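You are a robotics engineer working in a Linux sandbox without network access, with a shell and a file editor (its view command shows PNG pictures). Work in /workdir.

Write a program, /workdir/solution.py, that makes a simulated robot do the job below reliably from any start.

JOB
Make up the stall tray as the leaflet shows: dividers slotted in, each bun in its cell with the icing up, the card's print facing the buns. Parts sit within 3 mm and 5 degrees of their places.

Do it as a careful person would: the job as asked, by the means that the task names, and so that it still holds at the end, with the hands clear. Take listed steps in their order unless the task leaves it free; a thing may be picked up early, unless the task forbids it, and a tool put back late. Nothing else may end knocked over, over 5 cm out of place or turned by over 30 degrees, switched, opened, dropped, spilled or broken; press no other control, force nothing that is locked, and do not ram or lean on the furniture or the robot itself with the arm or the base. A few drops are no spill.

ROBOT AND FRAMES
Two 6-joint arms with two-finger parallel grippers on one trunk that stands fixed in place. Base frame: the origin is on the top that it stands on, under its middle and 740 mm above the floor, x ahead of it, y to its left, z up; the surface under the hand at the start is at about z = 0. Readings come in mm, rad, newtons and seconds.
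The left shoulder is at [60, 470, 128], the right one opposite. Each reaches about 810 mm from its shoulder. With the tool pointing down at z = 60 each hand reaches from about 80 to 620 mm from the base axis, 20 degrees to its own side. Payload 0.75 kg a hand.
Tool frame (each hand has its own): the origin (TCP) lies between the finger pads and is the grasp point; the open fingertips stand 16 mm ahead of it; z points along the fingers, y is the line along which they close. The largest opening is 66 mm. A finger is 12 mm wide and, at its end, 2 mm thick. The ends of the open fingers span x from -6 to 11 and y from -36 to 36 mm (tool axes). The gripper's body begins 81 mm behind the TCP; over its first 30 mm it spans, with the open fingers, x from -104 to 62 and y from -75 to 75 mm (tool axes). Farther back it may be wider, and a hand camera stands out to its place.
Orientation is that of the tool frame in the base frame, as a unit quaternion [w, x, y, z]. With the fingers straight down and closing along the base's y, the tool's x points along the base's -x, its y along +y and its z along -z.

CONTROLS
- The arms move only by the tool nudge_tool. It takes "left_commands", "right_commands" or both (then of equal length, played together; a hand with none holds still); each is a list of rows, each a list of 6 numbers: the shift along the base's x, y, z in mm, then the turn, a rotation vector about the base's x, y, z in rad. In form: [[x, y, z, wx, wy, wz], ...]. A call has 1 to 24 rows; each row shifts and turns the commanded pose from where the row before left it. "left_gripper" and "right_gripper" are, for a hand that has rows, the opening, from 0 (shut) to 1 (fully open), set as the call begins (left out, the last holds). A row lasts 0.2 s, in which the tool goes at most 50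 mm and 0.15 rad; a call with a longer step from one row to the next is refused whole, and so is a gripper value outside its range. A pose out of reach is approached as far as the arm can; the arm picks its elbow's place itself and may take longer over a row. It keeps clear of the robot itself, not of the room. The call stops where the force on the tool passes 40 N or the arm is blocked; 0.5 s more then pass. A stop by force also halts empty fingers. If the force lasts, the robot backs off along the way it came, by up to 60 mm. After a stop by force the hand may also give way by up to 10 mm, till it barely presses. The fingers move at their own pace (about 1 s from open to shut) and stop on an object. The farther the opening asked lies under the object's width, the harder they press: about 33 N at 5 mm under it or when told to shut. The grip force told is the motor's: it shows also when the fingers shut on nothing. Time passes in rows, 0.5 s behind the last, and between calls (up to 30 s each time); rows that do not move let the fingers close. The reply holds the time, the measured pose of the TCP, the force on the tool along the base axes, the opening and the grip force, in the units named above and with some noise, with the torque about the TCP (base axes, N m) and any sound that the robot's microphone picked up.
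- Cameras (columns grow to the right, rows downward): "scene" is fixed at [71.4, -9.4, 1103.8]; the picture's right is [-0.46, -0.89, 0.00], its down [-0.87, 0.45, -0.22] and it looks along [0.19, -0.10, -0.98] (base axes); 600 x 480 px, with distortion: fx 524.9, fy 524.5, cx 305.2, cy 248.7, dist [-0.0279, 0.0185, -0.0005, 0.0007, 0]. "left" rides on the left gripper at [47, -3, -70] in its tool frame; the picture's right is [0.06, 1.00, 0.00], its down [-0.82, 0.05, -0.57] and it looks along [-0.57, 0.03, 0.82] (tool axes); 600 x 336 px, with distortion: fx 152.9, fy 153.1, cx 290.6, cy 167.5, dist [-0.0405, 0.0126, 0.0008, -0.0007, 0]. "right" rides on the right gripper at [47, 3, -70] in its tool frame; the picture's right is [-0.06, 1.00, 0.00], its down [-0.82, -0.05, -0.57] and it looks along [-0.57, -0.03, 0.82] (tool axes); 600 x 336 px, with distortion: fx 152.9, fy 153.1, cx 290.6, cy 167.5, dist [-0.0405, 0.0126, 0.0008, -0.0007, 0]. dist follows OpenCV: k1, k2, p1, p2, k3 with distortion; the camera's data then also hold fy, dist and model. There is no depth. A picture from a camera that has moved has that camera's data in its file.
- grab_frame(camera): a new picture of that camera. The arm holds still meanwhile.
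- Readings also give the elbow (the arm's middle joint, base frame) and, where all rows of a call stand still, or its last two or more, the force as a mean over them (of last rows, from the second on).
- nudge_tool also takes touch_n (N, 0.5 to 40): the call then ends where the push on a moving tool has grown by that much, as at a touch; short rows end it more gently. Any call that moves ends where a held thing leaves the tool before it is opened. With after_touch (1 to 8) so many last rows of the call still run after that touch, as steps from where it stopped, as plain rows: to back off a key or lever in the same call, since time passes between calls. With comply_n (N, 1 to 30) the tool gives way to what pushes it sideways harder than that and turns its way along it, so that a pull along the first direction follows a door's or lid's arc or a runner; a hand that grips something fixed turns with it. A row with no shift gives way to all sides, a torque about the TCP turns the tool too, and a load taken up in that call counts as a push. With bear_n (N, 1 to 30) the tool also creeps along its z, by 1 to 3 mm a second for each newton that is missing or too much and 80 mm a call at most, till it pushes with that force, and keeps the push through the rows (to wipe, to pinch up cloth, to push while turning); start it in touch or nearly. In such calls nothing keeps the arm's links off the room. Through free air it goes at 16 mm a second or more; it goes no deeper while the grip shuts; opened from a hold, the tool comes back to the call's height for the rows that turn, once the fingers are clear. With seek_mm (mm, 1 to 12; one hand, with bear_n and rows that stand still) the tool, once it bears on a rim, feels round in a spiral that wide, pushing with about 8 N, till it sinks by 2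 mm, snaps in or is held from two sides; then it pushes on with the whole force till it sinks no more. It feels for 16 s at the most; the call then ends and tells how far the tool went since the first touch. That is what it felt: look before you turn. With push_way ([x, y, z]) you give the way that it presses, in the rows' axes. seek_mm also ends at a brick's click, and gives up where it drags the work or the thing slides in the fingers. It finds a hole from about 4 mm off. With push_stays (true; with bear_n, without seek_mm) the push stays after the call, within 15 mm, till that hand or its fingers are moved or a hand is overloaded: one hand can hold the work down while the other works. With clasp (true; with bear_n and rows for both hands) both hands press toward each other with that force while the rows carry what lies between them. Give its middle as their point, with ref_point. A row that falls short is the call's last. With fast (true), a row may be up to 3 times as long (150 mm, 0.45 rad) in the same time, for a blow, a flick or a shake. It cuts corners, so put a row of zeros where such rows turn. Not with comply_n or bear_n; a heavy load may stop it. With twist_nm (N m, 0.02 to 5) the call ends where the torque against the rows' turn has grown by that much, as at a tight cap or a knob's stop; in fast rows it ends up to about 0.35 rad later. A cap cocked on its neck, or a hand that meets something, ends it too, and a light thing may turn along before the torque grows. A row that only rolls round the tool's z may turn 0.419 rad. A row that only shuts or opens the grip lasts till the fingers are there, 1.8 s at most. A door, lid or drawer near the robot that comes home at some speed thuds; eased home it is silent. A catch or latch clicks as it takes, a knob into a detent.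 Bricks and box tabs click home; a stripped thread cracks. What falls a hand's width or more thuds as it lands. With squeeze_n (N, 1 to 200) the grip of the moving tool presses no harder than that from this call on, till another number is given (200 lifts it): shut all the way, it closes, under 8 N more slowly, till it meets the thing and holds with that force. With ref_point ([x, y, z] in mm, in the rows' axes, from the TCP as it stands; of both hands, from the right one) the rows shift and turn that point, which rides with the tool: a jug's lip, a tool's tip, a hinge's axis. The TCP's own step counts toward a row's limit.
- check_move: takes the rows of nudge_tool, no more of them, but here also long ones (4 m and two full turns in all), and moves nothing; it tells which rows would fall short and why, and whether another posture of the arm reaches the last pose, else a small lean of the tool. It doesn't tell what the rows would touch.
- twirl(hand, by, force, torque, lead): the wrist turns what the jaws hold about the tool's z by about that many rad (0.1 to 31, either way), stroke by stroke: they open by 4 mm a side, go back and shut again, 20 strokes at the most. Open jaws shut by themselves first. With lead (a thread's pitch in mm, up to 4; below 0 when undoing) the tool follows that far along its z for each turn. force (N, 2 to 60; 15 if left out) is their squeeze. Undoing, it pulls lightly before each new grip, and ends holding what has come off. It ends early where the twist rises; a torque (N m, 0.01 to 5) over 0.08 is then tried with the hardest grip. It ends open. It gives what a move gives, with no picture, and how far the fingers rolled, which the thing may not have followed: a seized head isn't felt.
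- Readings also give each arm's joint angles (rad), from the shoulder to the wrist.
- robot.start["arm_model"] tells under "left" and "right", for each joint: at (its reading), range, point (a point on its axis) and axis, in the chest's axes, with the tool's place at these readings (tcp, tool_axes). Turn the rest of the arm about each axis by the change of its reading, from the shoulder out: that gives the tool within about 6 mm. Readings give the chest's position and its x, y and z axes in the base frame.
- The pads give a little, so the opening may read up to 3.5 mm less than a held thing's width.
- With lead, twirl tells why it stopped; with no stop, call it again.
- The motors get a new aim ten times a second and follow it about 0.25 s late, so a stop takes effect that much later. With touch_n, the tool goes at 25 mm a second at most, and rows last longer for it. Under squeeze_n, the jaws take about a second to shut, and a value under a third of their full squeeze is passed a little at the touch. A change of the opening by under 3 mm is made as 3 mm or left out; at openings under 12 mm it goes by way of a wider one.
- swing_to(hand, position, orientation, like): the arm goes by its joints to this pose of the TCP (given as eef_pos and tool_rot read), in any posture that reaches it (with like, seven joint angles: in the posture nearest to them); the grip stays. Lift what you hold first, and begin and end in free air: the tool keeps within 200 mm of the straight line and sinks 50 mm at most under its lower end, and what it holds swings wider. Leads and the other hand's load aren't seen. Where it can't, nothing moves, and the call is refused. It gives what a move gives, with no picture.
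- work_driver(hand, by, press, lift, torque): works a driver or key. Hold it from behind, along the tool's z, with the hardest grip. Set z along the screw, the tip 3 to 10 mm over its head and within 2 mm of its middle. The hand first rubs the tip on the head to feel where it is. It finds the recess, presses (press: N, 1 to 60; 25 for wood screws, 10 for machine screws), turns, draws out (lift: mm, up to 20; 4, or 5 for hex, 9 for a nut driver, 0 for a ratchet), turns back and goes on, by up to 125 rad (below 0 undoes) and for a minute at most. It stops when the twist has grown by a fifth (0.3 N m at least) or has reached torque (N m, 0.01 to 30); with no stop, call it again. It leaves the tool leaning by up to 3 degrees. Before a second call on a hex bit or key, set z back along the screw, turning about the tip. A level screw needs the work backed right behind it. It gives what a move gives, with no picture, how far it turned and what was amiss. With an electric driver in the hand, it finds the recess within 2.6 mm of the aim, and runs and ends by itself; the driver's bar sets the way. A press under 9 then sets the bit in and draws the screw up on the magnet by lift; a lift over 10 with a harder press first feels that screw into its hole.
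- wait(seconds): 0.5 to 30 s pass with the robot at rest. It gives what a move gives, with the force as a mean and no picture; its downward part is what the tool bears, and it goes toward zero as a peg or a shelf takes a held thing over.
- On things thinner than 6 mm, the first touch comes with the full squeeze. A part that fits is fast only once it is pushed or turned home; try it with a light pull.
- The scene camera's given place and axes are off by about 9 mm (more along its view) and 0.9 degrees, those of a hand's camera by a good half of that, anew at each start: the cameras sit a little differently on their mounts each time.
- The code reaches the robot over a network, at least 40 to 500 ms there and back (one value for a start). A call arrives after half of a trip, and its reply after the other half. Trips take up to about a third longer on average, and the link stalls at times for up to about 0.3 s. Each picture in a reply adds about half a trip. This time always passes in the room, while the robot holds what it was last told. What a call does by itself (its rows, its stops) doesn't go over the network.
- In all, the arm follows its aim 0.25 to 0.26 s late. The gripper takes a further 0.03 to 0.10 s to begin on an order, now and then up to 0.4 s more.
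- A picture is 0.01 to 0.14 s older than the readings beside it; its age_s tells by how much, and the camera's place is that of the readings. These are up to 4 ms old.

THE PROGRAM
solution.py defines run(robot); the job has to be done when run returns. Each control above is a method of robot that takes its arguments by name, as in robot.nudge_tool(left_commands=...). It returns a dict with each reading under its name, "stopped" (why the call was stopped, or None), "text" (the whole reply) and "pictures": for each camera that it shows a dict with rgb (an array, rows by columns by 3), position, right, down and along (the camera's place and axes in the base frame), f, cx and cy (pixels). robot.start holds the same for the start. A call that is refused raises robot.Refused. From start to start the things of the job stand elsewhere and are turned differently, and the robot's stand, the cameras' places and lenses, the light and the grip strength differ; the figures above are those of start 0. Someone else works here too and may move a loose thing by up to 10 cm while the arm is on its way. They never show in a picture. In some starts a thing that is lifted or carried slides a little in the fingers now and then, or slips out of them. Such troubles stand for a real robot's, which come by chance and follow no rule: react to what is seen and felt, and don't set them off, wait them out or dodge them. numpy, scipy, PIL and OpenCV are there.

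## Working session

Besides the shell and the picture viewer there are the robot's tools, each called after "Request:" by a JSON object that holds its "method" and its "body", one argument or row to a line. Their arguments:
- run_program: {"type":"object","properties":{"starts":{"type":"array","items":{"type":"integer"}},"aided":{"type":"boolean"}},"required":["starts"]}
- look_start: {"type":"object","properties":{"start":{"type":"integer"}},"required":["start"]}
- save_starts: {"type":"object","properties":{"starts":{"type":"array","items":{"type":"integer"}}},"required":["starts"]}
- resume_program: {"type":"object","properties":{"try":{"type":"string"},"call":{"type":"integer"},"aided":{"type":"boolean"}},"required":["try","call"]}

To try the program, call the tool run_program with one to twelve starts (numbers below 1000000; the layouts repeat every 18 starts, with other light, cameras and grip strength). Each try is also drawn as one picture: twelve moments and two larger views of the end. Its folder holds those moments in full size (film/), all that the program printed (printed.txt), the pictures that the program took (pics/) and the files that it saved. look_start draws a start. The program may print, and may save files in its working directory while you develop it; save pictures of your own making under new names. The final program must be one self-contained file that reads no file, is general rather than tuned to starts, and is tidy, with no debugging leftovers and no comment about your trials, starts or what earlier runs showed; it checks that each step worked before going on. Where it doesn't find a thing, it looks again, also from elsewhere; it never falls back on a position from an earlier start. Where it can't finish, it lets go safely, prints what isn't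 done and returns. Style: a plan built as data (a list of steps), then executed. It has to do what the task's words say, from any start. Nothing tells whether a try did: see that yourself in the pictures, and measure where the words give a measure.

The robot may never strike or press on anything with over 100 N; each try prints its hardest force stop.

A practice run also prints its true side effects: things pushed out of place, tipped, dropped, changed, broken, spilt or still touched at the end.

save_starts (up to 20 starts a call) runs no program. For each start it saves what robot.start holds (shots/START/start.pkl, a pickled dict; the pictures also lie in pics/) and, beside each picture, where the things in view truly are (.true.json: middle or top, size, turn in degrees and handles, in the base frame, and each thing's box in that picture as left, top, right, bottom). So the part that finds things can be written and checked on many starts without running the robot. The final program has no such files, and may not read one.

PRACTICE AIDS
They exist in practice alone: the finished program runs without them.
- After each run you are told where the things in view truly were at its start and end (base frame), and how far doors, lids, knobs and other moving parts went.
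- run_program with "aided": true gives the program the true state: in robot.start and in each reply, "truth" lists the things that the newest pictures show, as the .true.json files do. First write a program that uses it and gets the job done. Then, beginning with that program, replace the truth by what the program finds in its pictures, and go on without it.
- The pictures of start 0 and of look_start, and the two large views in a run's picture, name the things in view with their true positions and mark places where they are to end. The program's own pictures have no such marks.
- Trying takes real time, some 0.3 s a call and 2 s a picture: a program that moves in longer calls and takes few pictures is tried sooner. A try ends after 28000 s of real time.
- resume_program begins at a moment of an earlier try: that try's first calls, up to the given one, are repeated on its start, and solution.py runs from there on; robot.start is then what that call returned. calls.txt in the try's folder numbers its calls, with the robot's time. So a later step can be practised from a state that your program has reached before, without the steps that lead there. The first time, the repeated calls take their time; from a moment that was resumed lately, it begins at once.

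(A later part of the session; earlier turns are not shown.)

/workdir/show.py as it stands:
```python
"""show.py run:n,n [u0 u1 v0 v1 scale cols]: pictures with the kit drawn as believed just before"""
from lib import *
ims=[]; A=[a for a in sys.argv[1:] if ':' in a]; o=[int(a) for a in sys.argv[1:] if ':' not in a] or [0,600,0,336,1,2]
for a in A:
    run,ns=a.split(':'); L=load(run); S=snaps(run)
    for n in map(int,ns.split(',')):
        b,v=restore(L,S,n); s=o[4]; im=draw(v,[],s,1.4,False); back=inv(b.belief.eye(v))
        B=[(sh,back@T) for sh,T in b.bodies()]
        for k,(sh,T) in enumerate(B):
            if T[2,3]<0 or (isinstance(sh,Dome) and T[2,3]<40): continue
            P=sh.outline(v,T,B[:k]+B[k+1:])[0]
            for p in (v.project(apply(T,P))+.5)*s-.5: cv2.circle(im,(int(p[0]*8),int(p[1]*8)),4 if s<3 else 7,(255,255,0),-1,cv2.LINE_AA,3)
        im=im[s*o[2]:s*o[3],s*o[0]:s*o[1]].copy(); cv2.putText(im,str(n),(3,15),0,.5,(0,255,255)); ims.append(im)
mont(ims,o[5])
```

Request:
{"method": "run_program", "body": {
  "starts": [3,6,4,11,12,13,15,16],
  "aided": true
}}

```text
start 3: the program ran to its end; ended at 1260 s after 517 calls; force stops 0; side effects: none; picture: runs/014_start3/film.png
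truly, at the start (base frame, mm): wooden stall tray middle [425.0, 56.0, 14.0], turned -87.0 degrees; long divider middle [431.0, 418.0, 17.0], turned -8.0 degrees; short divider middle [356.0, 387.0, 17.0], turned -8.0 degrees; short divider middle [351.0, 348.0, 17.0], turned -8.0 degrees; short divider middle [345.0, 308.0, 17.0], turned -8.0 degrees; stall card middle [509.0, 326.0, 41.0], turned -8.0 degrees; strawberry bun middle [436.0, -354.0, 19.0], turned 126.0 degrees; vanilla bun middle [470.0, -217.0, 19.0], turned -61.0 degrees; pandan bun middle [270.0, -292.0, 19.0], turned 151.0 degrees; chocolate bun middle [159.0, 11.0, 19.0], turned -149.0 degrees; pandan bun middle [609.0, -274.0, 19.0], turned 4.0 degrees; chocolate bun middle [401.0, -456.0, 19.0], turned 8.0 degrees; strawberry bun middle [355.0, -176.0, 19.0], turned -172.0 degrees; vanilla bun middle [206.0, -101.0, 19.0], turned -170.0 degrees; leaflet middle [636.0, 33.0, 133.0], turned -89.0 degrees; divider stand middle [423.0, 358.0, 12.0], turned -98.0 degrees
truly, at the end (base frame, mm): wooden stall tray middle [418.0, 59.0, 14.0], turned -87.0 degrees; long divider middle [410.0, 59.0, 17.0], turned -87.0 degrees; short divider middle [414.0, -13.0, 17.0], turned 3.0 degrees; short divider middle [410.0, 59.0, 17.0], turned 3.0 degrees; short divider middle [406.0, 131.0, 17.0], turned 3.0 degrees; stall card middle [493.0, 63.0, 41.0], turned -87.0 degrees; strawberry bun middle [376.0, 21.0, 25.0], turned 147.0 degrees; vanilla bun middle [379.0, -52.0, 25.0], turned -60.0 degrees; pandan bun middle [368.0, 165.0, 25.0], turned -132.0 degrees; chocolate bun middle [453.0, -48.0, 25.0], turned 163.0 degrees; pandan bun middle [447.0, 24.0, 25.0], turned 19.0 degrees; chocolate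 bun middle [372.0, 92.0, 25.0], turned -94.0 degrees; strawberry bun middle [440.0, 169.0, 25.0], turned -127.0 degrees; vanilla bun middle [444.0, 96.0, 25.0], turned -141.0 degrees; rod guide middle [300.0, 570.0, 8.0], turned -90.0 degrees; piston middle [375.0, 575.0, 44.0], turned -90.0 degrees
step 1: the long divider has slipped in the fingers @ 23
step 3: the short divider has slipped in the fingers @ 101
step 5: the card does not go into its slots @ 194
JUDGE True lo0.4 sh0.6 sh0.4 sh0.4 ca0.4 st0.7 va0.4 pa1.0 ch1.5 pa0.6 ch0.7 st0.3 va1.1
the tray is made up
calls 517 robot time 1259.9 real 1465 cpu 217

start 6: the program ran to its end; ended at 1419 s after 538 calls; force stops 0; side effects: none; picture: runs/014_start6/film.png
truly, at the start (base frame, mm): wooden stall tray middle [294.0, -130.0, 14.0], turned -167.0 degrees; long divider middle [391.0, 212.0, 17.0], turned 7.0 degrees; short divider middle [326.0, 164.0, 17.0], turned 7.0 degrees; short divider middle [331.0, 124.0, 17.0], turned 7.0 degrees; short divider middle [335.0, 85.0, 17.0], turned 7.0 degrees; stall card middle [490.0, 143.0, 41.0], turned 7.0 degrees; strawberry bun middle [446.0, -555.0, 19.0], turned 100.0 degrees; vanilla bun middle [325.0, -469.0, 19.0], turned 129.0 degrees; pandan bun middle [251.0, -340.0, 19.0], turned -150.0 degrees; chocolate bun middle [218.0, -456.0, 19.0], turned 129.0 degrees; pandan bun middle [160.0, -627.0, 19.0], turned 44.0 degrees; chocolate bun middle [274.0, -647.0, 19.0], turned -142.0 degrees; strawberry bun middle [449.0, -360.0, 19.0], turned -145.0 degrees; vanilla bun middle [635.0, -445.0, 19.0], turned -138.0 degrees; piston middle [375.0, 440.0, 44.0], turned -90.0 degrees; nozzle middle [450.0, 440.0, 34.0], turned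 -90.0 degrees
truly, at the end (base frame, mm): wooden stall tray middle [311.0, -111.0, 14.0], turned -165.0 degrees; long divider middle [309.0, -104.0, 17.0], turned 15.0 degrees; short divider middle [240.0, -123.0, 17.0], turned 105.0 degrees; short divider middle [309.0, -104.0, 17.0], turned 105.0 degrees; short divider middle [378.0, -85.0, 17.0], turned -75.0 degrees; stall card middle [332.0, -184.0, 41.0], turned -165.0 degrees; strawberry bun middle [266.0, -79.0, 25.0], turned 171.0 degrees; vanilla bun middle [353.0, -129.0, 25.0], turned -171.0 degrees; pandan bun middle [285.0, -148.0, 25.0], turned -29.0 degrees; chocolate bun middle [215.0, -166.0, 25.0], turned -169.0 degrees; pandan bun middle [405.0, -41.0, 25.0], turned -105.0 degrees; chocolate bun middle [335.0, -60.0, 25.0], turned -38.0 degrees; strawberry bun middle [423.0, -111.0, 25.0], turned -101.0 degrees; vanilla bun middle [197.0, -97.0, 25.0], turned 26.0 degrees; thumb nut middle [235.0, 455.0, 11.0], turned -90.0 degrees; thumb nut middle [235.0, 515.0, 11.0], turned -90.0 degrees
step 5: the card has slipped in the fingers @ 200
step 5: the card has slipped in the fingers @ 215
step 5: the card does not go into its slots @ 245
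JUDGE True lo0.7 sh0.6 sh0.7 sh1.3 ca1.5 st1.0 va0.3 pa1.7 ch1.1 pa1.2 ch1.0 st1.7 va1.8
the tray is made up
calls 538 robot time 1418.0 real 1555 cpu 200

start 4: the program ran to its end; ended at 1083 s after 458 calls; force stops 0; side effects: none; picture: runs/014_start4/film.png
truly, at the start (base frame, mm): wooden stall tray middle [387.0, 62.0, 14.0], turned -87.0 degrees; long divider middle [362.0, 403.0, 17.0], turned 0.0 degrees; short divider middle [292.0, 363.0, 17.0], turned 0.0 degrees; short divider middle [292.0, 323.0, 17.0], turned 0.0 degrees; short divider middle [292.0, 283.0, 17.0], turned 0.0 degrees; stall card middle [452.0, 324.0, 41.0], turned 0.0 degrees; strawberry bun middle [332.0, -322.0, 19.0], turned -174.0 degrees; vanilla bun middle [490.0, -357.0, 19.0], turned -100.0 degrees; pandan bun middle [628.0, -274.0, 19.0], turned -59.0 degrees; chocolate bun middle [282.0, -200.0, 19.0], turned -95.0 degrees; pandan bun middle [139.0, -319.0, 19.0], turned -53.0 degrees; chocolate bun middle [219.0, 12.0, 19.0], turned 121.0 degrees; strawberry bun middle [370.0, -202.0, 19.0], turned 178.0 degrees; vanilla bun middle [496.0, -270.0, 19.0], turned 99.0 degrees; divider stand middle [362.0, 343.0, 12.0], turned -90.0 degrees; leaflet middle [620.0, 21.0, 133.0], turned -86.0 degrees
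truly, at the end (base frame, mm): wooden stall tray middle [387.0, 58.0, 14.0], turned -88.0 degrees; long divider middle [379.0, 58.0, 17.0], turned 92.0 degrees; short divider middle [382.0, -14.0, 17.0], turned -178.0 degrees; short divider middle [379.0, 58.0, 17.0], turned -177.0 degrees; short divider middle [376.0, 130.0, 17.0], turned 2.0 degrees; stall card middle [463.0, 62.0, 41.0], turned -88.0 degrees; strawberry bun middle [343.0, 20.0, 25.0], turned -159.0 degrees; vanilla bun middle [346.0, -52.0, 25.0], turned -70.0 degrees; pandan bun middle [416.0, 23.0, 25.0], turned -45.0 degrees; chocolate bun middle [420.0, -49.0, 25.0], turned -111.0 degrees; pandan bun middle [338.0, 164.0, 25.0], turned 7.0 degrees; chocolate bun middle [341.0, 91.0, 25.0], turned 152.0 degrees; strawberry bun middle [410.0, 168.0, 25.0], turned -107.0 degrees; vanilla bun middle [414.0, 95.0, 25.0], turned 118.0 degrees; rod guide middle [300.0, 570.0, 8.0], turned -90.0 degrees; piston middle [375.0, 575.0, 44.0], turned -90.0 degrees
step 2: the short divider has slipped in the fingers @ 50
step 2: the short divider has slipped in the fingers @ 69
JUDGE True lo0.3 sh0.6 sh0.3 sh0.5 ca1.5 st1.6 va0.3 pa0.2 ch1.2 pa1.3 ch1.6 st1.4 va1.0
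the tray is made up
calls 458 robot time 1082.6 real 1264 cpu 203

start 11: the program ran to its end; ended at 1206 s after 445 calls; force stops 0; side effects: none; picture: runs/014_start11/film.png
truly, at the start (base frame, mm): wooden stall tray middle [427.0, 40.0, 14.0], turned -92.0 degrees; long divider middle [371.0, 374.0, 17.0], turned -1.0 degrees; short divider middle [300.0, 336.0, 17.0], turned -1.0 degrees; short divider middle [299.0, 296.0, 17.0], turned -1.0 degrees; short divider middle [299.0, 256.0, 17.0], turned -1.0 degrees; stall card middle [459.0, 292.0, 41.0], turned -1.0 degrees; strawberry bun middle [74.0, -156.0, 19.0], turned 86.0 degrees; vanilla bun middle [253.0, 148.0, 19.0], turned -138.0 degrees; pandan bun middle [423.0, -247.0, 19.0], turned 32.0 degrees; chocolate bun middle [622.0, -262.0, 19.0], turned 99.0 degrees; pandan bun middle [455.0, -162.0, 19.0], turned 180.0 degrees; chocolate bun middle [85.0, -274.0, 19.0], turned 118.0 degrees; strawberry bun middle [163.0, -11.0, 19.0], turned 115.0 degrees; vanilla bun middle [474.0, -336.0, 19.0], turned 161.0 degrees; divider stand middle [370.0, 314.0, 12.0], turned -91.0 degrees; leaflet middle [648.0, 34.0, 133.0], turned -91.0 degrees
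truly, at the end (base frame, mm): wooden stall tray middle [420.0, 42.0, 14.0], turned -93.0 degrees; long divider middle [411.0, 43.0, 17.0], turned 87.0 degrees; short divider middle [408.0, -29.0, 17.0], turned -3.0 degrees; short divider middle [411.0, 43.0, 17.0], turned 177.0 degrees; short divider middle [415.0, 115.0, 17.0], turned 177.0 degrees; stall card middle [495.0, 39.0, 41.0], turned -93.0 degrees; strawberry bun middle [373.0, 8.0, 25.0], turned 40.0 degrees; vanilla bun middle [450.0, 76.0, 25.0], turned -123.0 degrees; pandan bun middle [381.0, 152.0, 25.0], turned 121.0 degrees; chocolate bun middle [442.0, -66.0, 25.0], turned 114.0 degrees; pandan bun middle [445.0, 7.0, 25.0], turned 179.0 degrees; chocolate bun middle [375.0, 81.0, 25.0], turned -78.0 degrees; strawberry bun middle [452.0, 149.0, 25.0], turned 146.0 degrees; vanilla bun middle [369.0, -63.0, 25.0], turned 176.0 degrees; rod guide middle [300.0, 570.0, 8.0], turned -90.0 degrees; piston middle [375.0, 575.0, 44.0], turned -90.0 degrees
step 4: the short divider does not go into its slots @ 120
step 13: the vanilla bun is not where it was @ 356
step 13: the vanilla bun is not where it was @ 365
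step 13: the vanilla bun is not where it was @ 374
step 13: the vanilla bun is not where it was @ 383
step 13: the vanilla bun is not where it was @ 392
step 13: the vanilla bun is not where it was @ 401
JUDGE False lo1.2 sh1.0 sh1.2 sh0.5/2 ca1.0 st1.7 va0.5 pa2.6 ch1.4 pa0.7 ch3.0 st1.2 va1.5
the tray is made up
calls 445 robot time 1205.6 real 1380 cpu 252

start 12: the program ran to its end; ended at 852 s after 363 calls; force stops 0; side effects: none; picture: runs/014_start12/film.png
truly, at the start (base frame, mm): wooden stall tray middle [400.0, 73.0, 14.0], turned -87.0 degrees; long divider middle [392.0, 428.0, 17.0], turned -13.0 degrees; short divider middle [315.0, 404.0, 17.0], turned -13.0 degrees; short divider middle [306.0, 365.0, 17.0], turned -13.0 degrees; short divider middle [297.0, 326.0, 17.0], turned -13.0 degrees; stall card middle [462.0, 330.0, 41.0], turned -13.0 degrees; strawberry bun middle [428.0, -462.0, 19.0], turned 20.0 degrees; vanilla bun middle [509.0, -392.0, 19.0], turned -4.0 degrees; pandan bun middle [281.0, -338.0, 19.0], turned 58.0 degrees; chocolate bun middle [119.0, -47.0, 19.0], turned -171.0 degrees; pandan bun middle [291.0, -149.0, 19.0], turned 109.0 degrees; chocolate bun middle [441.0, -172.0, 19.0], turned 93.0 degrees; strawberry bun middle [246.0, 114.0, 19.0], turned 131.0 degrees; vanilla bun middle [391.0, -305.0, 19.0], turned -82.0 degrees; divider stand middle [379.0, 369.0, 12.0], turned -103.0 degrees; leaflet middle [639.0, 20.0, 133.0], turned -90.0 degrees
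truly, at the end (base frame, mm): wooden stall tray middle [396.0, 87.0, 14.0], turned -86.0 degrees; long divider middle [388.0, 86.0, 17.0], turned 94.0 degrees; short divider middle [393.0, 15.0, 17.0], turned 3.0 degrees; short divider middle [388.0, 86.0, 17.0], turned 4.0 degrees; short divider middle [383.0, 158.0, 17.0], turned 4.0 degrees; stall card middle [471.0, 91.0, 41.0], turned -86.0 degrees; strawberry bun middle [354.0, 49.0, 25.0], turned 65.0 degrees; vanilla bun middle [360.0, -23.0, 25.0], turned 40.0 degrees; pandan bun middle [345.0, 192.0, 25.0], turned 132.0 degrees; chocolate bun middle [350.0, 121.0, 25.0], turned -123.0 degrees; pandan bun middle [427.0, 52.0, 25.0], turned 140.0 degrees; chocolate bun middle [431.0, -18.0, 25.0], turned 94.0 degrees; strawberry bun middle [417.0, 197.0, 25.0], turned 161.0 degrees; vanilla bun middle [422.0, 126.0, 25.0], turned -6.0 degrees; rod guide middle [300.0, 570.0, 8.0], turned -90.0 degrees; piston middle [375.0, 575.0, 44.0], turned -90.0 degrees
JUDGE True lo0.4 sh0.3 sh0.4 sh0.4 ca1.3 st0.7 va1.3 pa1.2 ch0.9 pa0.5 ch1.2 st1.2 va0.9
the tray is made up
calls 363 robot time 852.1 real 966 cpu 131

start 13: the program ran to its end; ended at 1059 s after 363 calls; force stops 0; side effects: none; picture: runs/014_start13/film.png
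truly, at the start (base frame, mm): wooden stall tray middle [406.0, 35.0, 14.0], turned 87.0 degrees; long divider middle [343.0, 414.0, 17.0], turned -6.0 degrees; short divider middle [269.0, 381.0, 17.0], turned -6.0 degrees; short divider middle [265.0, 342.0, 17.0], turned -6.0 degrees; short divider middle [261.0, 302.0, 17.0], turned -6.0 degrees; stall card middle [424.0, 325.0, 41.0], turned -6.0 degrees; strawberry bun middle [408.0, -423.0, 19.0], turned -48.0 degrees; vanilla bun middle [578.0, -227.0, 19.0], turned 118.0 degrees; pandan bun middle [275.0, -178.0, 19.0], turned 77.0 degrees; chocolate bun middle [170.0, 166.0, 19.0], turned -50.0 degrees; pandan bun middle [446.0, -317.0, 19.0], turned -87.0 degrees; chocolate bun middle [168.0, -255.0, 19.0], turned -108.0 degrees; strawberry bun middle [238.0, 28.0, 19.0], turned 140.0 degrees; vanilla bun middle [390.0, -227.0, 19.0], turned 75.0 degrees; divider stand middle [336.0, 354.0, 12.0], turned -96.0 degrees; leaflet middle [644.0, 59.0, 133.0], turned -91.0 degrees
truly, at the end (base frame, mm): wooden stall tray middle [401.0, 41.0, 14.0], turned 87.0 degrees; long divider middle [409.0, 40.0, 17.0], turned 87.0 degrees; short divider middle [412.0, 112.0, 17.0], turned -3.0 degrees; short divider middle [408.0, 40.0, 17.0], turned -2.0 degrees; short divider middle [405.0, -32.0, 17.0], turned -3.0 degrees; stall card middle [326.0, 44.0, 41.0], turned 87.0 degrees; strawberry bun middle [446.0, 75.0, 25.0], turned 87.0 degrees; vanilla bun middle [449.0, 147.0, 25.0], turned -33.0 degrees; pandan bun middle [375.0, 79.0, 25.0], turned -120.0 degrees; chocolate bun middle [378.0, 150.0, 25.0], turned -20.0 degrees; pandan bun middle [440.0, -69.0, 25.0], turned -89.0 degrees; chocolate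 bun middle [444.0, 3.0, 25.0], turned -138.0 degrees; strawberry bun middle [367.0, -67.0, 25.0], turned 112.0 degrees; vanilla bun middle [372.0, 5.0, 25.0], turned 149.0 degrees; rod guide middle [300.0, 570.0, 8.0], turned -90.0 degrees; piston middle [375.0, 575.0, 44.0], turned -90.0 degrees
JUDGE True lo0.6 sh0.7 sh1.1 sh0.9 ca1.0 st1.7 va1.7 pa0.6 ch0.8 pa0.7 ch1.0 st0.9 va1.7
the tray is made up
calls 363 robot time 1058.2 real 1161 cpu 182

start 15: the program ran to its end; ended at 1022 s after 366 calls; force stops 0; side effects: none; picture: runs/014_start15/film.png
truly, at the start (base frame, mm): wooden stall tray middle [341.0, 74.0, 14.0], turned -9.0 degrees; long divider middle [385.0, 391.0, 17.0], turned 0.0 degrees; short divider middle [315.0, 351.0, 17.0], turned 0.0 degrees; short divider middle [315.0, 311.0, 17.0], turned 0.0 degrees; short divider middle [315.0, 271.0, 17.0], turned 0.0 degrees; stall card middle [475.0, 310.0, 41.0], turned 0.0 degrees; strawberry bun middle [327.0, -128.0, 19.0], turned 41.0 degrees; vanilla bun middle [471.0, -154.0, 19.0], turned 40.0 degrees; pandan bun middle [340.0, -329.0, 19.0], turned -78.0 degrees; chocolate bun middle [241.0, -430.0, 19.0], turned 102.0 degrees; pandan bun middle [347.0, -229.0, 19.0], turned 165.0 degrees; chocolate bun middle [406.0, -466.0, 19.0], turned 47.0 degrees; strawberry bun middle [463.0, -334.0, 19.0], turned -139.0 degrees; vanilla bun middle [214.0, -176.0, 19.0], turned -50.0 degrees; leaflet middle [642.0, -4.0, 133.0], turned -92.0 degrees; divider stand middle [385.0, 331.0, 12.0], turned -90.0 degrees
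truly, at the end (base frame, mm): wooden stall tray middle [340.0, 67.0, 14.0], turned -8.0 degrees; long divider middle [339.0, 59.0, 17.0], turned -8.0 degrees; short divider middle [410.0, 49.0, 17.0], turned -98.0 degrees; short divider middle [339.0, 59.0, 17.0], turned 83.0 degrees; short divider middle [267.0, 68.0, 17.0], turned 82.0 degrees; stall card middle [350.0, 141.0, 41.0], turned -8.0 degrees; strawberry bun middle [236.0, 109.0, 25.0], turned 24.0 degrees; vanilla bun middle [440.0, 8.0, 25.0], turned 39.0 degrees; pandan bun middle [227.0, 37.0, 25.0], turned -64.0 degrees; chocolate bun middle [451.0, 81.0, 25.0], turned 146.0 degrees; pandan bun middle [379.0, 91.0, 25.0], turned -44.0 degrees; chocolate bun middle [298.0, 29.0, 25.0], turned -89.0 degrees; strawberry bun middle [370.0, 18.0, 25.0], turned -125.0 degrees; vanilla bun middle [307.0, 100.0, 25.0], turned -80.0 degrees; rod guide middle [300.0, 570.0, 8.0], turned -90.0 degrees; piston middle [375.0, 575.0, 44.0], turned -90.0 degrees
JUDGE True lo0.1 sh1.2 sh0.1 sh0.2 ca0.9 st1.2 va1.3 pa1.4 ch1.3 pa1.5 ch0.6 st0.6 va0.9
the tray is made up
calls 366 robot time 1021.2 real 1108 cpu 140

start 16: the program ran to its end; ended at 953 s after 397 calls; force stops 0; side effects: none; picture: runs/014_start16/film.png
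truly, at the start (base frame, mm): wooden stall tray middle [412.0, 58.0, 14.0], turned -83.0 degrees; long divider middle [447.0, 410.0, 17.0], turned 5.0 degrees; short divider middle [381.0, 364.0, 17.0], turned 5.0 degrees; short divider middle [384.0, 324.0, 17.0], turned 5.0 degrees; short divider middle [388.0, 284.0, 17.0], turned 5.0 degrees; stall card middle [544.0, 338.0, 41.0], turned 5.0 degrees; strawberry bun middle [475.0, -327.0, 19.0], turned -124.0 degrees; vanilla bun middle [482.0, -166.0, 19.0], turned 56.0 degrees; pandan bun middle [294.0, -230.0, 19.0], turned -71.0 degrees; chocolate bun middle [198.0, 83.0, 19.0], turned -98.0 degrees; pandan bun middle [254.0, -48.0, 19.0], turned 178.0 degrees; chocolate bun middle [188.0, -316.0, 19.0], turned -125.0 degrees; strawberry bun middle [320.0, -374.0, 19.0], turned -14.0 degrees; vanilla bun middle [387.0, -177.0, 19.0], turned -157.0 degrees; divider stand middle [452.0, 350.0, 12.0], turned -85.0 degrees; leaflet middle [639.0, 20.0, 133.0], turned -90.0 degrees
truly, at the end (base frame, mm): wooden stall tray middle [409.0, 67.0, 14.0], turned -83.0 degrees; long divider middle [401.0, 66.0, 17.0], turned 97.0 degrees; short divider middle [409.0, -6.0, 17.0], turned 7.0 degrees; short divider middle [400.0, 65.0, 17.0], turned 7.0 degrees; short divider middle [392.0, 137.0, 17.0], turned 7.0 degrees; stall card middle [484.0, 75.0, 41.0], turned -83.0 degrees; strawberry bun middle [423.0, 178.0, 25.0], turned -19.0 degrees; vanilla bun middle [432.0, 106.0, 25.0], turned 148.0 degrees; pandan bun middle [351.0, 169.0, 25.0], turned 5.0 degrees; chocolate bun middle [452.0, -36.0, 25.0], turned -112.0 degrees; pandan bun middle [442.0, 34.0, 25.0], turned 163.0 degrees; chocolate bun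 middle [361.0, 96.0, 25.0], turned 8.0 degrees; strawberry bun middle [369.0, 25.0, 25.0], turned 33.0 degrees; vanilla bun middle [379.0, -46.0, 25.0], turned -156.0 degrees; rod guide middle [300.0, 570.0, 8.0], turned -90.0 degrees; piston middle [375.0, 575.0, 44.0], turned -90.0 degrees
JUDGE True lo0.1 sh0.6 sh1.5 sh1.0 ca1.2 st0.7 va0.4 pa1.1 ch2.2 pa1.2 ch1.4 st1.2 va0.7
the tray is made up
calls 397 robot time 953.0 real 1127 cpu 196
```

```bash
cd /workdir && cp -r src src_014 && grep -n "check\|== step\|^step\|stock" runs/014_start11/diag.txt | cut -c1-150; sed -n '/== step 13/,$p' runs/014_start11/diag.txt | cut -c1-150 | head -60
```

```text
2:== step 1 long divider stand t 35.5 call 11
24:== step 2 short divider stand t 100.8 call 36
46:== step 3 short divider stand t 199.4 call 64
68:== step 4 short divider stand t 297.6 call 93
91:step 4: the short divider does not go into its slots @ 120
92:  == 124 stock short divider left [342.32 471.7  138.11]
111:== step 5 card stand t 457.0 call 150
131:== step 6 strawberry bun table t 514.9 call 173
141:     195 check [-0.31 -0.13  0.03] true [-0.05  0.25  0.  ]
142:== step 7 vanilla bun table t 562.3 call 195
152:     212 check [1.05 1.06 0.03] true [-0.03  0.76  0.  ]
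153:== step 8 pandan bun table t 599.0 call 212
164:     232 check [-0.64 -0.64  0.02] true [-1.36 -1.15 -0.  ]
165:== step 9 chocolate bun table t 655.3 call 232
175:     255 check [-0.4  -0.13  0.04] true [-0.3  -0.33 -0.  ]
176:== step 10 pandan bun table t 712.1 call 255
189:     286 check [0.39 1.11 0.02] true [ 0.14  0.3  -0.  ]
190:== step 11 chocolate bun table t 809.5 call 286
200:     306 check [-0.42 -1.54  0.03] true [-0.64 -1.98 -0.  ]
201:== step 12 strawberry bun table t 860.4 call 306
211:     330 check [ 0.8  -2.57  0.02] true [ 0.52 -3.15 -0.  ]
221:     351 check [ 0.13 -0.14  0.03] true [ 0.41 -1.16 -0.  ]
222:== step 13 vanilla bun table t 973.4 call 351
225:step 13: the vanilla bun is not where it was @ 356
226:  == 361 stock vanilla bun table [ 483.71 -330.15   19.  ]
229:step 13: the vanilla bun is not where it was @ 365
230:  == 370 stock vanilla bun table [ 483.42 -329.99   19.  ]
233:step 13: the vanilla bun is not where it was @ 374
234:  == 379 stock vanilla bun table [ 483.   -329.76   19.  ]
237:step 13: the vanilla bun is not where it was @ 383
238:  == 388 stock vanilla bun table [ 482.99 -329.88   19.  ]
241:step 13: the vanilla bun is not where it was @ 392
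242:  == 397 stock vanilla bun table [ 482.83 -329.71   19.  ]
245:step 13: the vanilla bun is not where it was @ 401
246:  == 406 stock vanilla bun table [ 482.78 -329.59   19.  ]
256:     432 check [-1.37  0.17 -0.02] true [-0.47 -1.43 -0.  ]
== step 13 vanilla bun table t 973.4 call 351
     354 spot vanilla bun table [ 6.38 -1.62 -0.21]
     356 spot vanilla bun None
step 13: the vanilla bun is not where it was @ 356
  == 361 stock vanilla bun table [ 483.71 -330.15   19.  ]
     363 spot vanilla bun table [-1.39 -6.89 -0.34]
     365 spot vanilla bun None
step 13: the vanilla bun is not where it was @ 365
  == 370 stock vanilla bun table [ 483.42 -329.99   19.  ]
     372 spot vanilla bun table [-1.2  -6.85 -0.31]
     374 spot vanilla bun None
step 13: the vanilla bun is not where it was @ 374
  == 379 stock vanilla bun table [ 483.   -329.76   19.  ]
     381 spot vanilla bun table [-0.61 -7.38 -0.25]
     383 spot vanilla bun None
step 13: the vanilla bun is not where it was @ 383
  == 388 stock vanilla bun table [ 482.99 -329.88   19.  ]
     390 spot vanilla bun table [-0.56 -6.98 -0.32]
     392 spot vanilla bun None
step 13: the vanilla bun is not where it was @ 392
  == 397 stock vanilla bun table [ 482.83 -329.71   19.  ]
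     399 spot vanilla bun table [-0.3  -7.37 -0.35]
     401 spot vanilla bun None
step 13: the vanilla bun is not where it was @ 401
  == 406 stock vanilla bun table [ 482.78 -329.59   19.  ]
     408 spot vanilla bun table [-0.71 -7.14 -0.32]
     410 spot vanilla bun table [ 0.28  0.25 -0.07]
     414 took right open 48.8 at [ 5.   -0.51  8.91] F 2.1
     416 seen [106.92 -35.03  84.64] tilt 0.1 true-seen [ 0.5 -0.4  0.4] tilt 0 []
     418 seen [106.28 -35.66  39.89] tilt 0.5 true-seen [ 0.2 -0.8  0.1] tilt 0 []
     424 settle [0.5 0.1 2.3]
     425 seen [107.5  -36.94  28.94] tilt 0.4 true-seen [ 0.  -0.5  1.1] tilt 0 []
     429 settle [0.1 0.4 1.2]
     432 spot vanilla bun tray [ 0.22  1.36 -0.02]
     432 check [-1.37  0.17 -0.02] true [-0.47 -1.43 -0.  ]
     435 spot strawberry bun tray [ 0.9   0.65 -0.01]
     435 spot vanilla bun tray [ 1.79 -1.77 -0.01]
     435 spot pandan bun tray [-0.38  1.56 -0.01]
     435 spot chocolate bun tray [ 2.78 -4.62  0.05]
     435 spot pandan bun tray [ 1.   -0.17  0.  ]
     435 spot chocolate bun tray [-1.99  0.85  0.05]
     435 spot strawberry bun tray [-0.17 -2.1  -0.01]
     435 spot vanilla bun None
     438 spot chocolate bun tray [ 1.8   0.69 -0.01]
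     440 spot vanilla bun tray [-0.08  2.78 -0.02]
JUDGE False lo1.2 sh1.0 sh1.2 sh0.5/2 ca1.0 st1.7 va0.5 pa2.6 ch1.4 pa0.7 ch3.0 st1.2 va1.5
the tray is made up
calls 445 robot time 1205.6 real 1380 cpu 252
```

```bash
cd /workdir && sed -n '/== step 4/,/== step 5/p' runs/014_start11/diag.txt | cut -c1-170; cat runs/014_start11/printed.txt | tail -5
```

```text
== step 4 short divider stand t 297.6 call 93
     93 plan left +-30/+20 None left +-30/+20
     95 spot short divider stand 0.80 [-0.11  0.01  0.04 -0.    0.    0.  ]
     97 spot short divider stand 0.75 [-0.16 -0.03  0.06  0.    0.01 -0.07]
     100 took left open 4.3 slip [-1.99  0.    0.25  0.    0.3  -0.  ]
     103 slide [0.45 0.6  0.48]
     103 seen [ 69.71  -0.37 133.2 ] tilt 0.5 true-seen [ 0.6 -0.2 -1.2] tilt 0 [0.3 0.3 0.5]
     105 slide [0.35 0.8  0.5 ]
     105 seen [71.45  1.24 66.29] tilt 5.1 true-seen [-0.2  0.2 -0.3] tilt 5 [0.2 0.5 0.5]
     107 slide [ 0.5  -0.07 -0.1 ]
     107 seen [71.43  0.99 48.21] tilt 5.8 true-seen [ 0.8  0.5 -0.2] tilt 6 [ 0.5 -0.  -0.1]
     107 settle [-0.   0.4 -2.3]
     108 stage 0 [-2.1  0.4  0.8 23.7 38.8] -> [-5.6  0.3  2.  20.5 35.8]
     109 slide [ 0.65 -0.2  -0.2 ]
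     109 seen [71.01  4.52 44.91] tilt 6.1 true-seen [ 0.2 -0.   0.1] tilt 6 [ 0.7 -0.1 -0.2]
     115 settle [ 1.4 -0.3  2.2]
     116 stage 0 [-3.6 -0.2  0.5 28.2 42.5] -> [-4.6  1.5  2.4 15.1 30.3]
     117 slide [ 0.95  0.2  -0.9 ]
     117 seen [69.45  5.79 40.34] tilt 6.6 true-seen [-0.3 -0.4 -0.3] tilt 5 [ 1.1  0.7 -0.9]
     118 settle [ 0.3  0.7 -2.1]
     119 stage 0 [-2.5  0.7  1.  23.9 37.4] -> [-4.5  1.6  1.8 15.7 30.7]
     120 slide [ 1.05 -1.    0.19]
     120 seen [68.9   6.5  39.21] tilt 4.8 true-seen [-0.8 -1.1  0.8] tilt 5 [ 1.  -1.1  0.2]
step 4: the short divider does not go into its slots @ 120
  == 124 stock short divider left [342.32 471.7  138.11]
     124 plan left +-30/+10 None left +-30/+10
     129 stood [ 1.71 -0.79  0.    0.02 -0.   -0.31] tip z 12.903157805379944
     132 regrip left at [356.63 453.55] open 4.3 slip [-1.87 -0.    0.64 -0.    0.15  0.  ]
     135 slide [ 0.9  0.  -0.1]
     135 seen [71.87 -0.1  57.78] tilt 0.2 true-seen [-0.5 -0.4  0.2] tilt 0 [ 0.9  0.1 -0.1]
     137 slide [ 1.15 -0.2   0.2 ]
     137 seen [72.63  0.42 45.53] tilt 5.0 true-seen [-0.3 -0.9  0.5] tilt 5 [ 1.1 -0.3  0.2]
     139 settle [-0.8  0.1 -1.9]
     140 stage 0 [-1.5  0.1 -0.5 24.2 37.7] -> [-2.9  0.3  0.7 15.8 30.5]
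     141 slide [1.15 0.   0.1 ]
     141 seen [71.63  1.47 40.45] tilt 5.9 true-seen [-0.2  0.3  0.5] tilt 6 [ 1.1 -0.1  0.1]
     143 stage 1 [-2.6 -0.   0.8 15.9 31.1] -> [ 0.1  1.2  1.3 13.3 16. ]
     144 slide [ 1.3  0.  -0.3]
     144 seen [71.97  0.03 31.78] tilt 1.5 true-seen [-0.4 -0.3  0.2] tilt 1 [ 1.4  0.2 -0.3]
     145 stage 2 [-0.3 -0.   0.1 12.8 16.7] -> [-2.1  0.9  1.  -0.3 -0.3]
     146 slide [ 0.85  0.6  -0.29]
     146 seen [71.62 -0.03 17.35] tilt 0.2 true-seen [-0.1  0.8 -0.3] tilt 0 [ 0.9  0.7 -0.3]
     150 spot short divider lost 0.82 [ 0.17  0.08 -0.06 -0.14  0.01 -0.08]
== step 5 card stand t 457.0 call 150
step 13: the vanilla bun is not where it was @ 392
step 13: the vanilla bun is not where it was @ 401
JUDGE False lo1.2 sh1.0 sh1.2 sh0.5/2 ca1.0 st1.7 va0.5 pa2.6 ch1.4 pa0.7 ch3.0 st1.2 va1.5
the tray is made up
calls 445 robot time 1205.6 real 1380 cpu 252
```

```bash
cd /workdir && sed -n '/== step 5/,/== step 6/p' runs/014_start3/diag.txt | cut -c1-130; echo; sed -n '/== step 5/,/== step 6/p' runs/014_start6/diag.txt | cut -c1-130 | grep -v " slide "
```

```text
== step 5 card stand t 415.1 call 154
     154 plan left +-14/+20 None left +-14/+20
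     156 spot card stand 0.75 [ 0.15 -0.3   0.05 -0.24  0.01 -0.15]
     158 spot card stand 0.57 [-0.97 -0.05  0.01  0.01  0.   -0.18]
     161 took left open 1.8 slip [-0.57 -0.   -1.22 -0.    0.23 -0.  ]
     164 slide [0.25 1.73 0.  ]
     164 seen [  1.35  83.36 117.75] tilt 0.5 true-seen [ 0.3 -0.4 -0.7] tilt 0 [ 0.2  1.7 -0. ]
     166 slide [-0.05  2.13 -0.2 ]
     166 seen [-4.23 83.53 91.21] tilt 10.2 true-seen [ 0.8 -0.4 -1.2] tilt 10 [ 0.1  2.2 -0.2]
     168 slide [-0.05  2.13 -0.2 ]
     168 seen [-1.95 83.86 76.5 ] tilt 10.2 true-seen [ 0.6 -0.8 -1.5] tilt 10 [ 0.1  2.2 -0.2]
     171 settle [ 0.1  0.1 -2.9]
     172 stage 0 [-2.1  0.1  0.2 23.2 36.8] -> [-1.1 -0.4 -0.3 14.6 29.4]
     173 slide [ 1.4   1.13 -0.68]
     173 seen [-3.91 83.7  62.34] tilt 11.1 true-seen [-0.5 -0.5 -1.3] tilt 10 [ 2.1  1.3 -0.7]
     175 stage 1 [-2.9  0.2  0.5 14.3 29.7] -> [ 2.  -0.3 -0.5 15.2 18.6]
     176 slide [ 1.85  0.4  -0.58]
     176 seen [ 0.27 84.1  57.33] tilt 2.3 true-seen [-0.3  0.  -0.3] tilt 2 [ 2.4  0.6 -0.6]
     177 stage 2 [-1.6  1.   0.6 14.8 17.9] -> [0.1 0.9 1.3 0.5 1. ]
     178 slide [ 4.65  0.73 -5.87]
     178 seen [ 4.89 84.33 43.44] tilt 5.6 true-seen [-4.9 -0.2 -2.4] tilt 1 [10.3  2.7 -5.9]
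     184 settle [-0.1  0.8  0.8]
     185 stage 0 [-1.4 -0.1 -0.1 26.8 40.6] -> [-2.4  2.8  2.6 23.9 39.6]
     186 slide [ 0.75  1.33 -0.3 ]
     186 seen [-7.14 88.04 70.36] tilt 5.7 true-seen [ 1.3 -0.6 -1.4] tilt 5 [ 1.   1.4 -0.3]
     187 settle [ 0.3 -0.5  0.7]
     188 stage 0 [-2.7  0.3  0.  26.7 40.7] -> [-2.6  0.8  0.9 15.4 30.4]
     189 slide [ 1.4   1.33 -1.17]
     189 seen [-2.65 84.41 63.45] tilt 11.5 true-seen [-0.4 -1.1 -1.4] tilt 11 [ 2.5  1.7 -1.2]
     191 stage 1 [-4.3  0.9  0.9 15.2 31.1] -> [ 0.4 -0.4 -0.4 14.2 17.4]
     192 slide [ 1.75  0.6  -0.58]
     192 seen [ 0.42 83.83 56.04] tilt 1.8 true-seen [-0.4  0.3 -1. ] tilt 1 [ 2.3  0.8 -0.6]
     193 stage 2 [-1.5  0.7  0.4 13.8 16.3] -> [-0.2  0.4  0.3  2.4  2.8]
     194 slide [ 3.2   2.27 -5.57]
     194 seen [ 3.53 84.43 46.84] tilt 5.2 true-seen [-4.5 -0.3 -3.8] tilt 1 [ 8.6  4.1 -5.6]
step 5: the card does not go into its slots @ 194
  == 198 stock card left [324.06 470.76  89.36]
     198 plan left +-14/+10 None left +-14/+10
     203 stood [-1.09 -1.94  0.   -0.23 -0.01 -0.1 ] tip z 65.20024656958947
     206 regrip left at [212.21 275.28] open 1.8 slip [-1.04  0.   -2.95  0.    0.16 -0.  ]
     209 slide [-6.   -2.33  0.68]
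     209 seen [-6.49 84.37 93.22] tilt 0.9 true-seen [ 1.5 -0.  -2.2] tilt 3 [-6.7 -2.5  0.7]
     211 slide [-6.5  -2.47  0.78]
     211 seen [-2.8  82.62 68.22] tilt 9.9 true-seen [ 1.7 -0.5 -0.2] tilt 7 [-7.3 -2.7  0.8]
     217 settle [-0.6 -0.   0.1]
     218 stage 0 [-2.2 -0.6 -0.9 26.2 40.2] -> [-2.6 -0.4 -0.2 14.3 29.1]
     219 slide [-6.1  -2.47  1.08]
     219 seen [-3.88 84.12 62.91] tilt 10.4 true-seen [ 1.8 -0.9 -1.9] tilt 8 [-7.2 -2.7  1.1]
     221 stage 1 [-2.4  0.6  0.6 15.3 29.7] -> [ 2.3 -0.9 -0.9 15.6 18.5]
     222 slide [-5.25 -4.4  -0.98]
     222 seen [-1.02 83.83 56.61] tilt 4.3 true-seen [-0.1 -0.7 -0.6] tilt 0 [-4.3 -4.1 -1. ]
     223 stage 2 [-1.6  0.3  0.8 12.7 18.7] -> [-2.2  1.2  1.6  2.2  3.2]
     224 slide [-5.55 -4.53 -1.45]
     224 seen [ 1.22 84.37 43.53] tilt 1.4 true-seen [ 0.8 -0.4 -0.5] tilt 4 [-4.1 -4.1 -1.5]
     228 spot card lost 0.77 [-0.08  0.07  2.78  0.06 -0.16  0.09]
== step 6 strawberry bun table t 599.8 call 228

== step 5 card stand t 388.8 call 145
     145 plan left --29/-20 -+29/+40 right -+14/+0
     147 spot card stand 0.80 [-0.59 -1.62 -0.   -1.23 -0.   -0.01]
     149 spot card stand 0.83 [-0.01 -0.84  0.02 -0.68  0.   -0.01]
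     152 took left open 1.8 slip [-0.41  0.   -2.01  0.   -0.03 -0.  ]
     159 spot card left 0.50 [ 8.79  3.64  9.07 -0.49 -1.4  -0.02]
     161 spot card left 0.48 [-0.33 -3.18  0.02  0.07 -0.   -0.52]
     163 spot card left 0.55 [ 5.36  1.    1.76  1.59  0.02 -0.6 ]
     173 stood [ 0.65 -0.47  0.   -0.07 -0.26  0.36] tip z 60.991076186504344
     177 regrip right at [180.78  36.15] open 1.8 slip [-1.03 -0.   -2.32 -0.    0.03  0.  ]
     181 seen [ -6.6   80.79 118.56] tilt 1.0 true-seen [-8.   0.9 -2.6] tilt 0 [-6.1  0.9 -0.1]
     183 seen [ 2.11 83.72 95.07] tilt 10.7 true-seen [-7.  -0.3 -3.1] tilt 10 [-6.9  2.6  0.5]
     185 seen [ 4.92 83.29 70.4 ] tilt 9.4 true-seen [-9.8  0.1 -1.4] tilt 9 [-4.2  1.2  0.2]
     188 settle [-0.1 -0.5 -0.2]
     189 stage 0 [-1.9  0.5  0.7 25.9 39.8] -> [-2.  -0.3 -0.  14.3 29.1]
     190 seen [ 1.66 83.25 62.74] tilt 13.2 true-seen [-7.5  0.4 -1.7] tilt 10 [-7.7  1.8  2.3]
     192 settle [ 0.7 -0.4 -0.3]
     193 stage 0 [-2.8  0.6  0.6 25.8 39.7] -> [-2.4 -0.6 -0.3 15.2 30. ]
     194 seen [ 2.8  83.11 63.7 ] tilt 11.0 true-seen [-7.7  0.3 -2.7] tilt 8 [-7.9  1.9  2.8]
     196 stage 1 [-3.8 -1.2 -1.3 15.8 30.9] -> [ 1.9 -2.  -1.8 17.  20.7]
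     197 seen [ 4.52 83.12 63.42] tilt 7.4 true-seen [-7.2  0.8 -4.4] tilt 6 [-12.6   5.7   7.4]
     199 stage 1 [ 0.  -0.6 -0.2 17.5 27.9] -> [ 2.5 -2.  -2.1 17.5 21. ]
step 5: the card has slipped in the fingers @ 200
  == 204 stock card right [ 343.76 -468.42   89.41]
     204 plan right -+14/+0 None right -+14/+0
     209 stood [ 0.34  0.45  0.    0.14  0.01 -0.06] tip z 63.257137883341564
     212 regrip right at [ 460.77 -454.1 ] open 1.8 slip [-0.09  0.   -0.42  0.    0.04  0.  ]
step 5: the card has slipped in the fingers @ 215
  == 219 stock card right [ 332.23 -470.82   86.01]
     219 plan right -+14/+0 None right -+14/+0
     224 stood [ 2.63  0.77  0.    0.02 -0.57 -0.05] tip z 65.51012295212487
     227 regrip right at [ 463.26 -453.87] open 1.8 slip [ 1.25 -0.    0.41 -0.   -0.06 -0.  ]
     230 seen [  1.38  84.39 116.51] tilt 0.2 true-seen [-5.7  0.3 -0.5] tilt 1 [-1.6  0.4  0.2]
     232 seen [ 3.67 83.2  93.06] tilt 10.2 true-seen [-5.3 -0.2  0.9] tilt 9 [-1.1  0.8  0.4]
     234 seen [-0.76 83.86 73.46] tilt 9.8 true-seen [-0.9 -0.9 -0.5] tilt 9 [-5.6  0.8  0.4]
     235 settle [-0.4  0.1 -0.9]
     236 stage 0 [-1.8 -0.2 -0.1 25.1 38.8] -> [-1.7  0.1  0.2 14.3 29.1]
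     237 seen [ 1.25 83.   65.34] tilt 13.7 true-seen [ 1.2 -0.1 -3.3] tilt 10 [-10.6   4.2   3.1]
     239 settle [0.3 0.4 0.4]
     240 stage 0 [-2.6 -0.3  0.1 26.4 40.3] -> [-1.6 -0.   0.1 15.  29.7]
     241 seen [ 0.75 83.41 65.85] tilt 15.1 true-seen [ 4.9 -0.3 -5.9] tilt 7 [-16.3   6.9   7.6]
     243 settle [-0.3 -0.4 -0.4]
     244 stage 0 [-1.8  0.3  0.4 25.7 39.4] -> [-4.4 -0.5 -0.4 21.3 37.1]
     245 seen [ 7.68 83.36 63.95] tilt 4.2 true-seen [-3.1  0.8 -0.9] tilt 0 [-3.7  1.2  0.3]
step 5: the card does not go into its slots @ 245
  == 249 stock card right [ 333.23 -468.9    87.86]
     249 plan right -+14/+0 None right -+14/+0
     254 stood [-0.51 -0.07  0.    0.03  0.11  0.02] tip z 60.94020431189221
     257 regrip right at [ 460.13 -454.5 ] open 1.8 slip [ 0.06  0.   -0.19  0.   -0.05  0.  ]
     260 seen [ -1.55  84.62 115.96] tilt 0.5 true-seen [-1.9  0.5 -1. ] tilt 3 [ 0.3 -0.5 -0.5]
     262 seen [ 2.79 84.52 93.66] tilt 10.5 true-seen [-3.3 -0.1 -0.7] tilt 7 [ 0.8 -0.  -0.1]
     264 seen [ 3.74 84.89 73.03] tilt 9.7 true-seen [-3.1  0.2 -1. ] tilt 6 [ 0.9 -0.4 -0.1]
     267 settle [-0.5 -0.6 -0.2]
     268 stage 0 [-1.6  0.4  0.3 25.9 39.5] -> [-3.  -0.2 -0.3 14.7 29.5]
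     269 seen [ 3.07 83.37 62.55] tilt 10.8 true-seen [-2.9 -0.2 -0.5] tilt 7 [ 1.2 -0.2 -0.1]
     271 stage 1 [-3.5  0.  -0.1 14.7 29.7] -> [ 1.3 -0.   0.1 13.4 16.4]
     272 seen [ 0.73 83.88 55.76] tilt 2.4 true-seen [-2.5 -0.2 -0.8] tilt 1 [-0.1 -0.4 -0. ]
     273 stage 2 [-0.7  0.2  0.1 13.1 16.5] -> [-2.8 -1.6 -1.4  0.8  1.6]
     274 seen [-2.87 83.71 41.72] tilt 0.6 true-seen [1.5 0.2 0.3] tilt 2 [-3.2 -1.6 -0.2]
     278 spot card lost 0.80 [-0.89  0.11  1.2  -0.11  0.34  0.06]
== step 6 strawberry bun table t 747.1 call 278
```

```bash
cd /workdir && python3 show.py 014_start11:354,356,408,410 100 500 0 336 2 2
```

```text
(no output)
```

View /workdir/v/a.png

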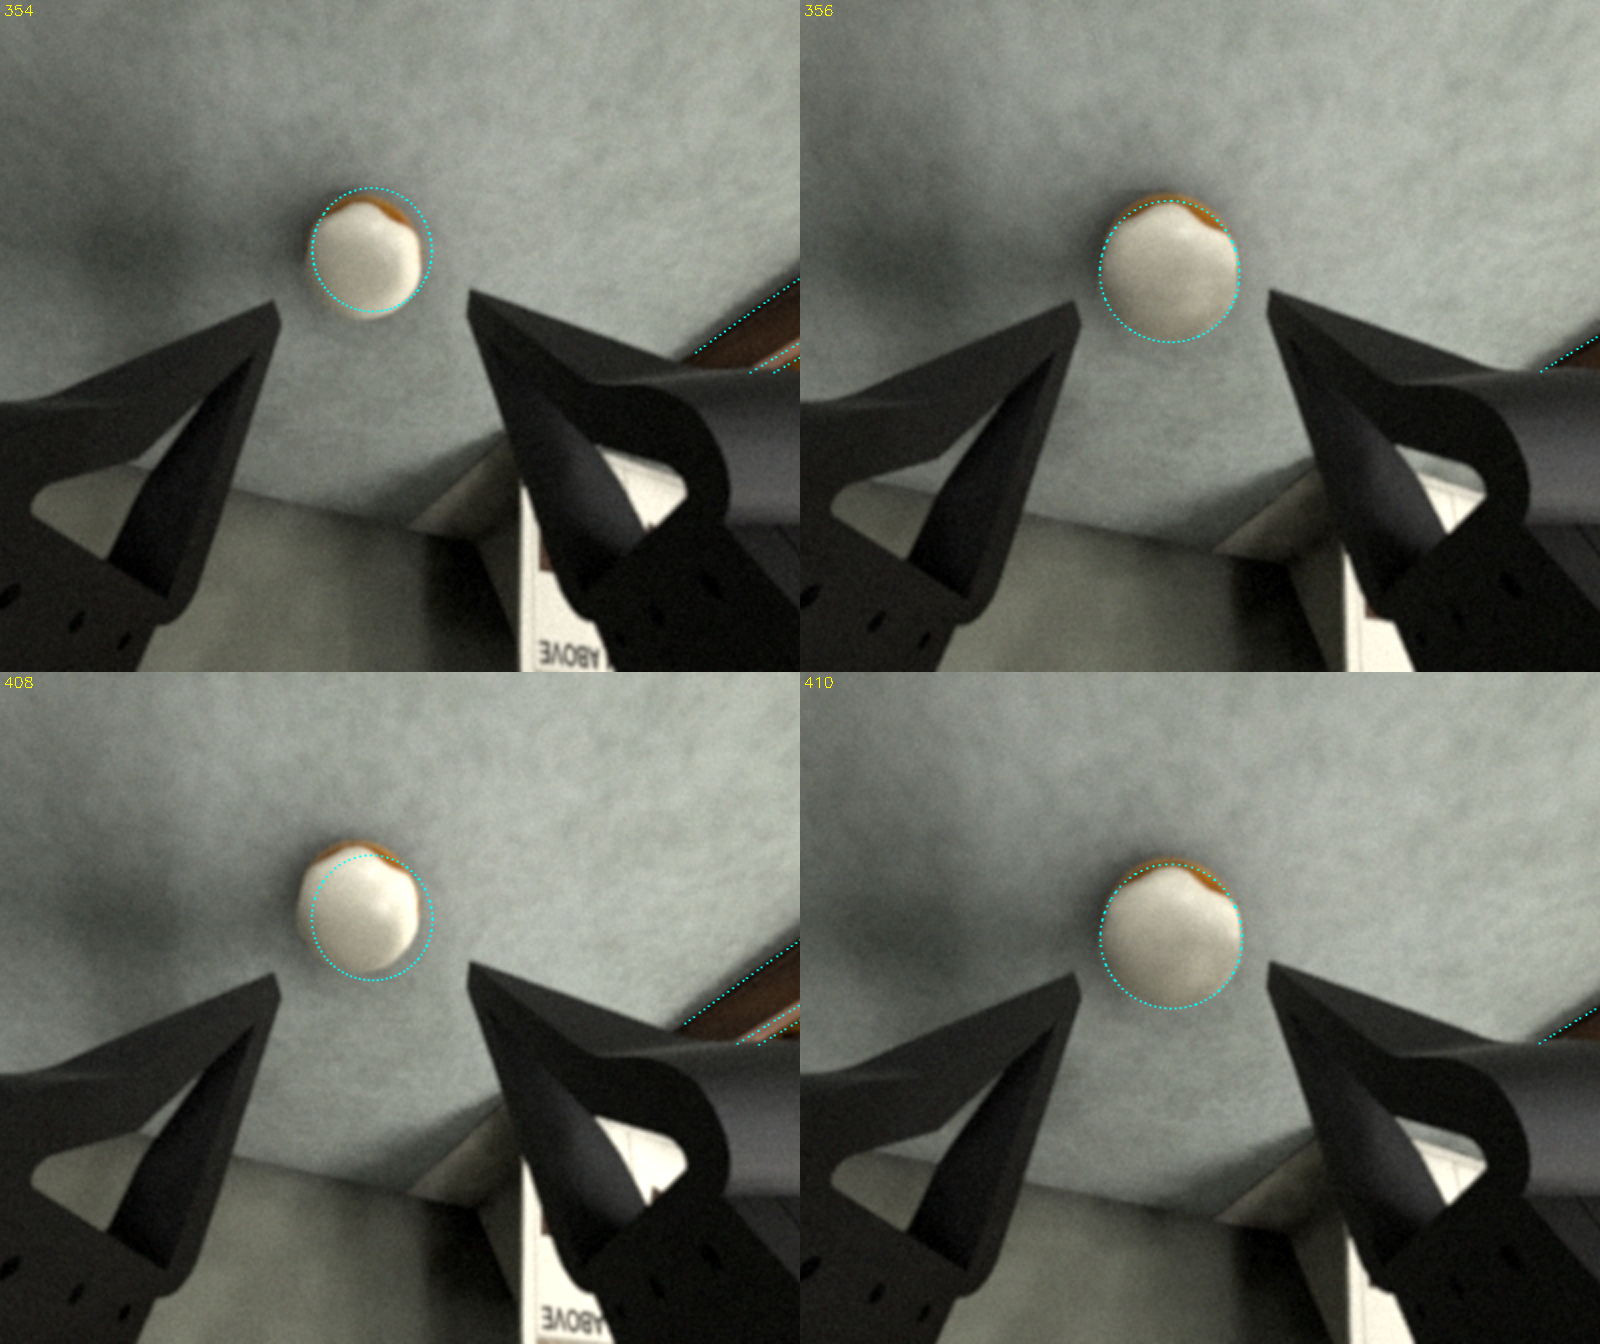

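```bash
cd /workdir && python3 show.py 014_start6:181,185,197,230,234,241 014_start3:178,194,209 200 400 20 240 3 3
```

```text
(no output)
```

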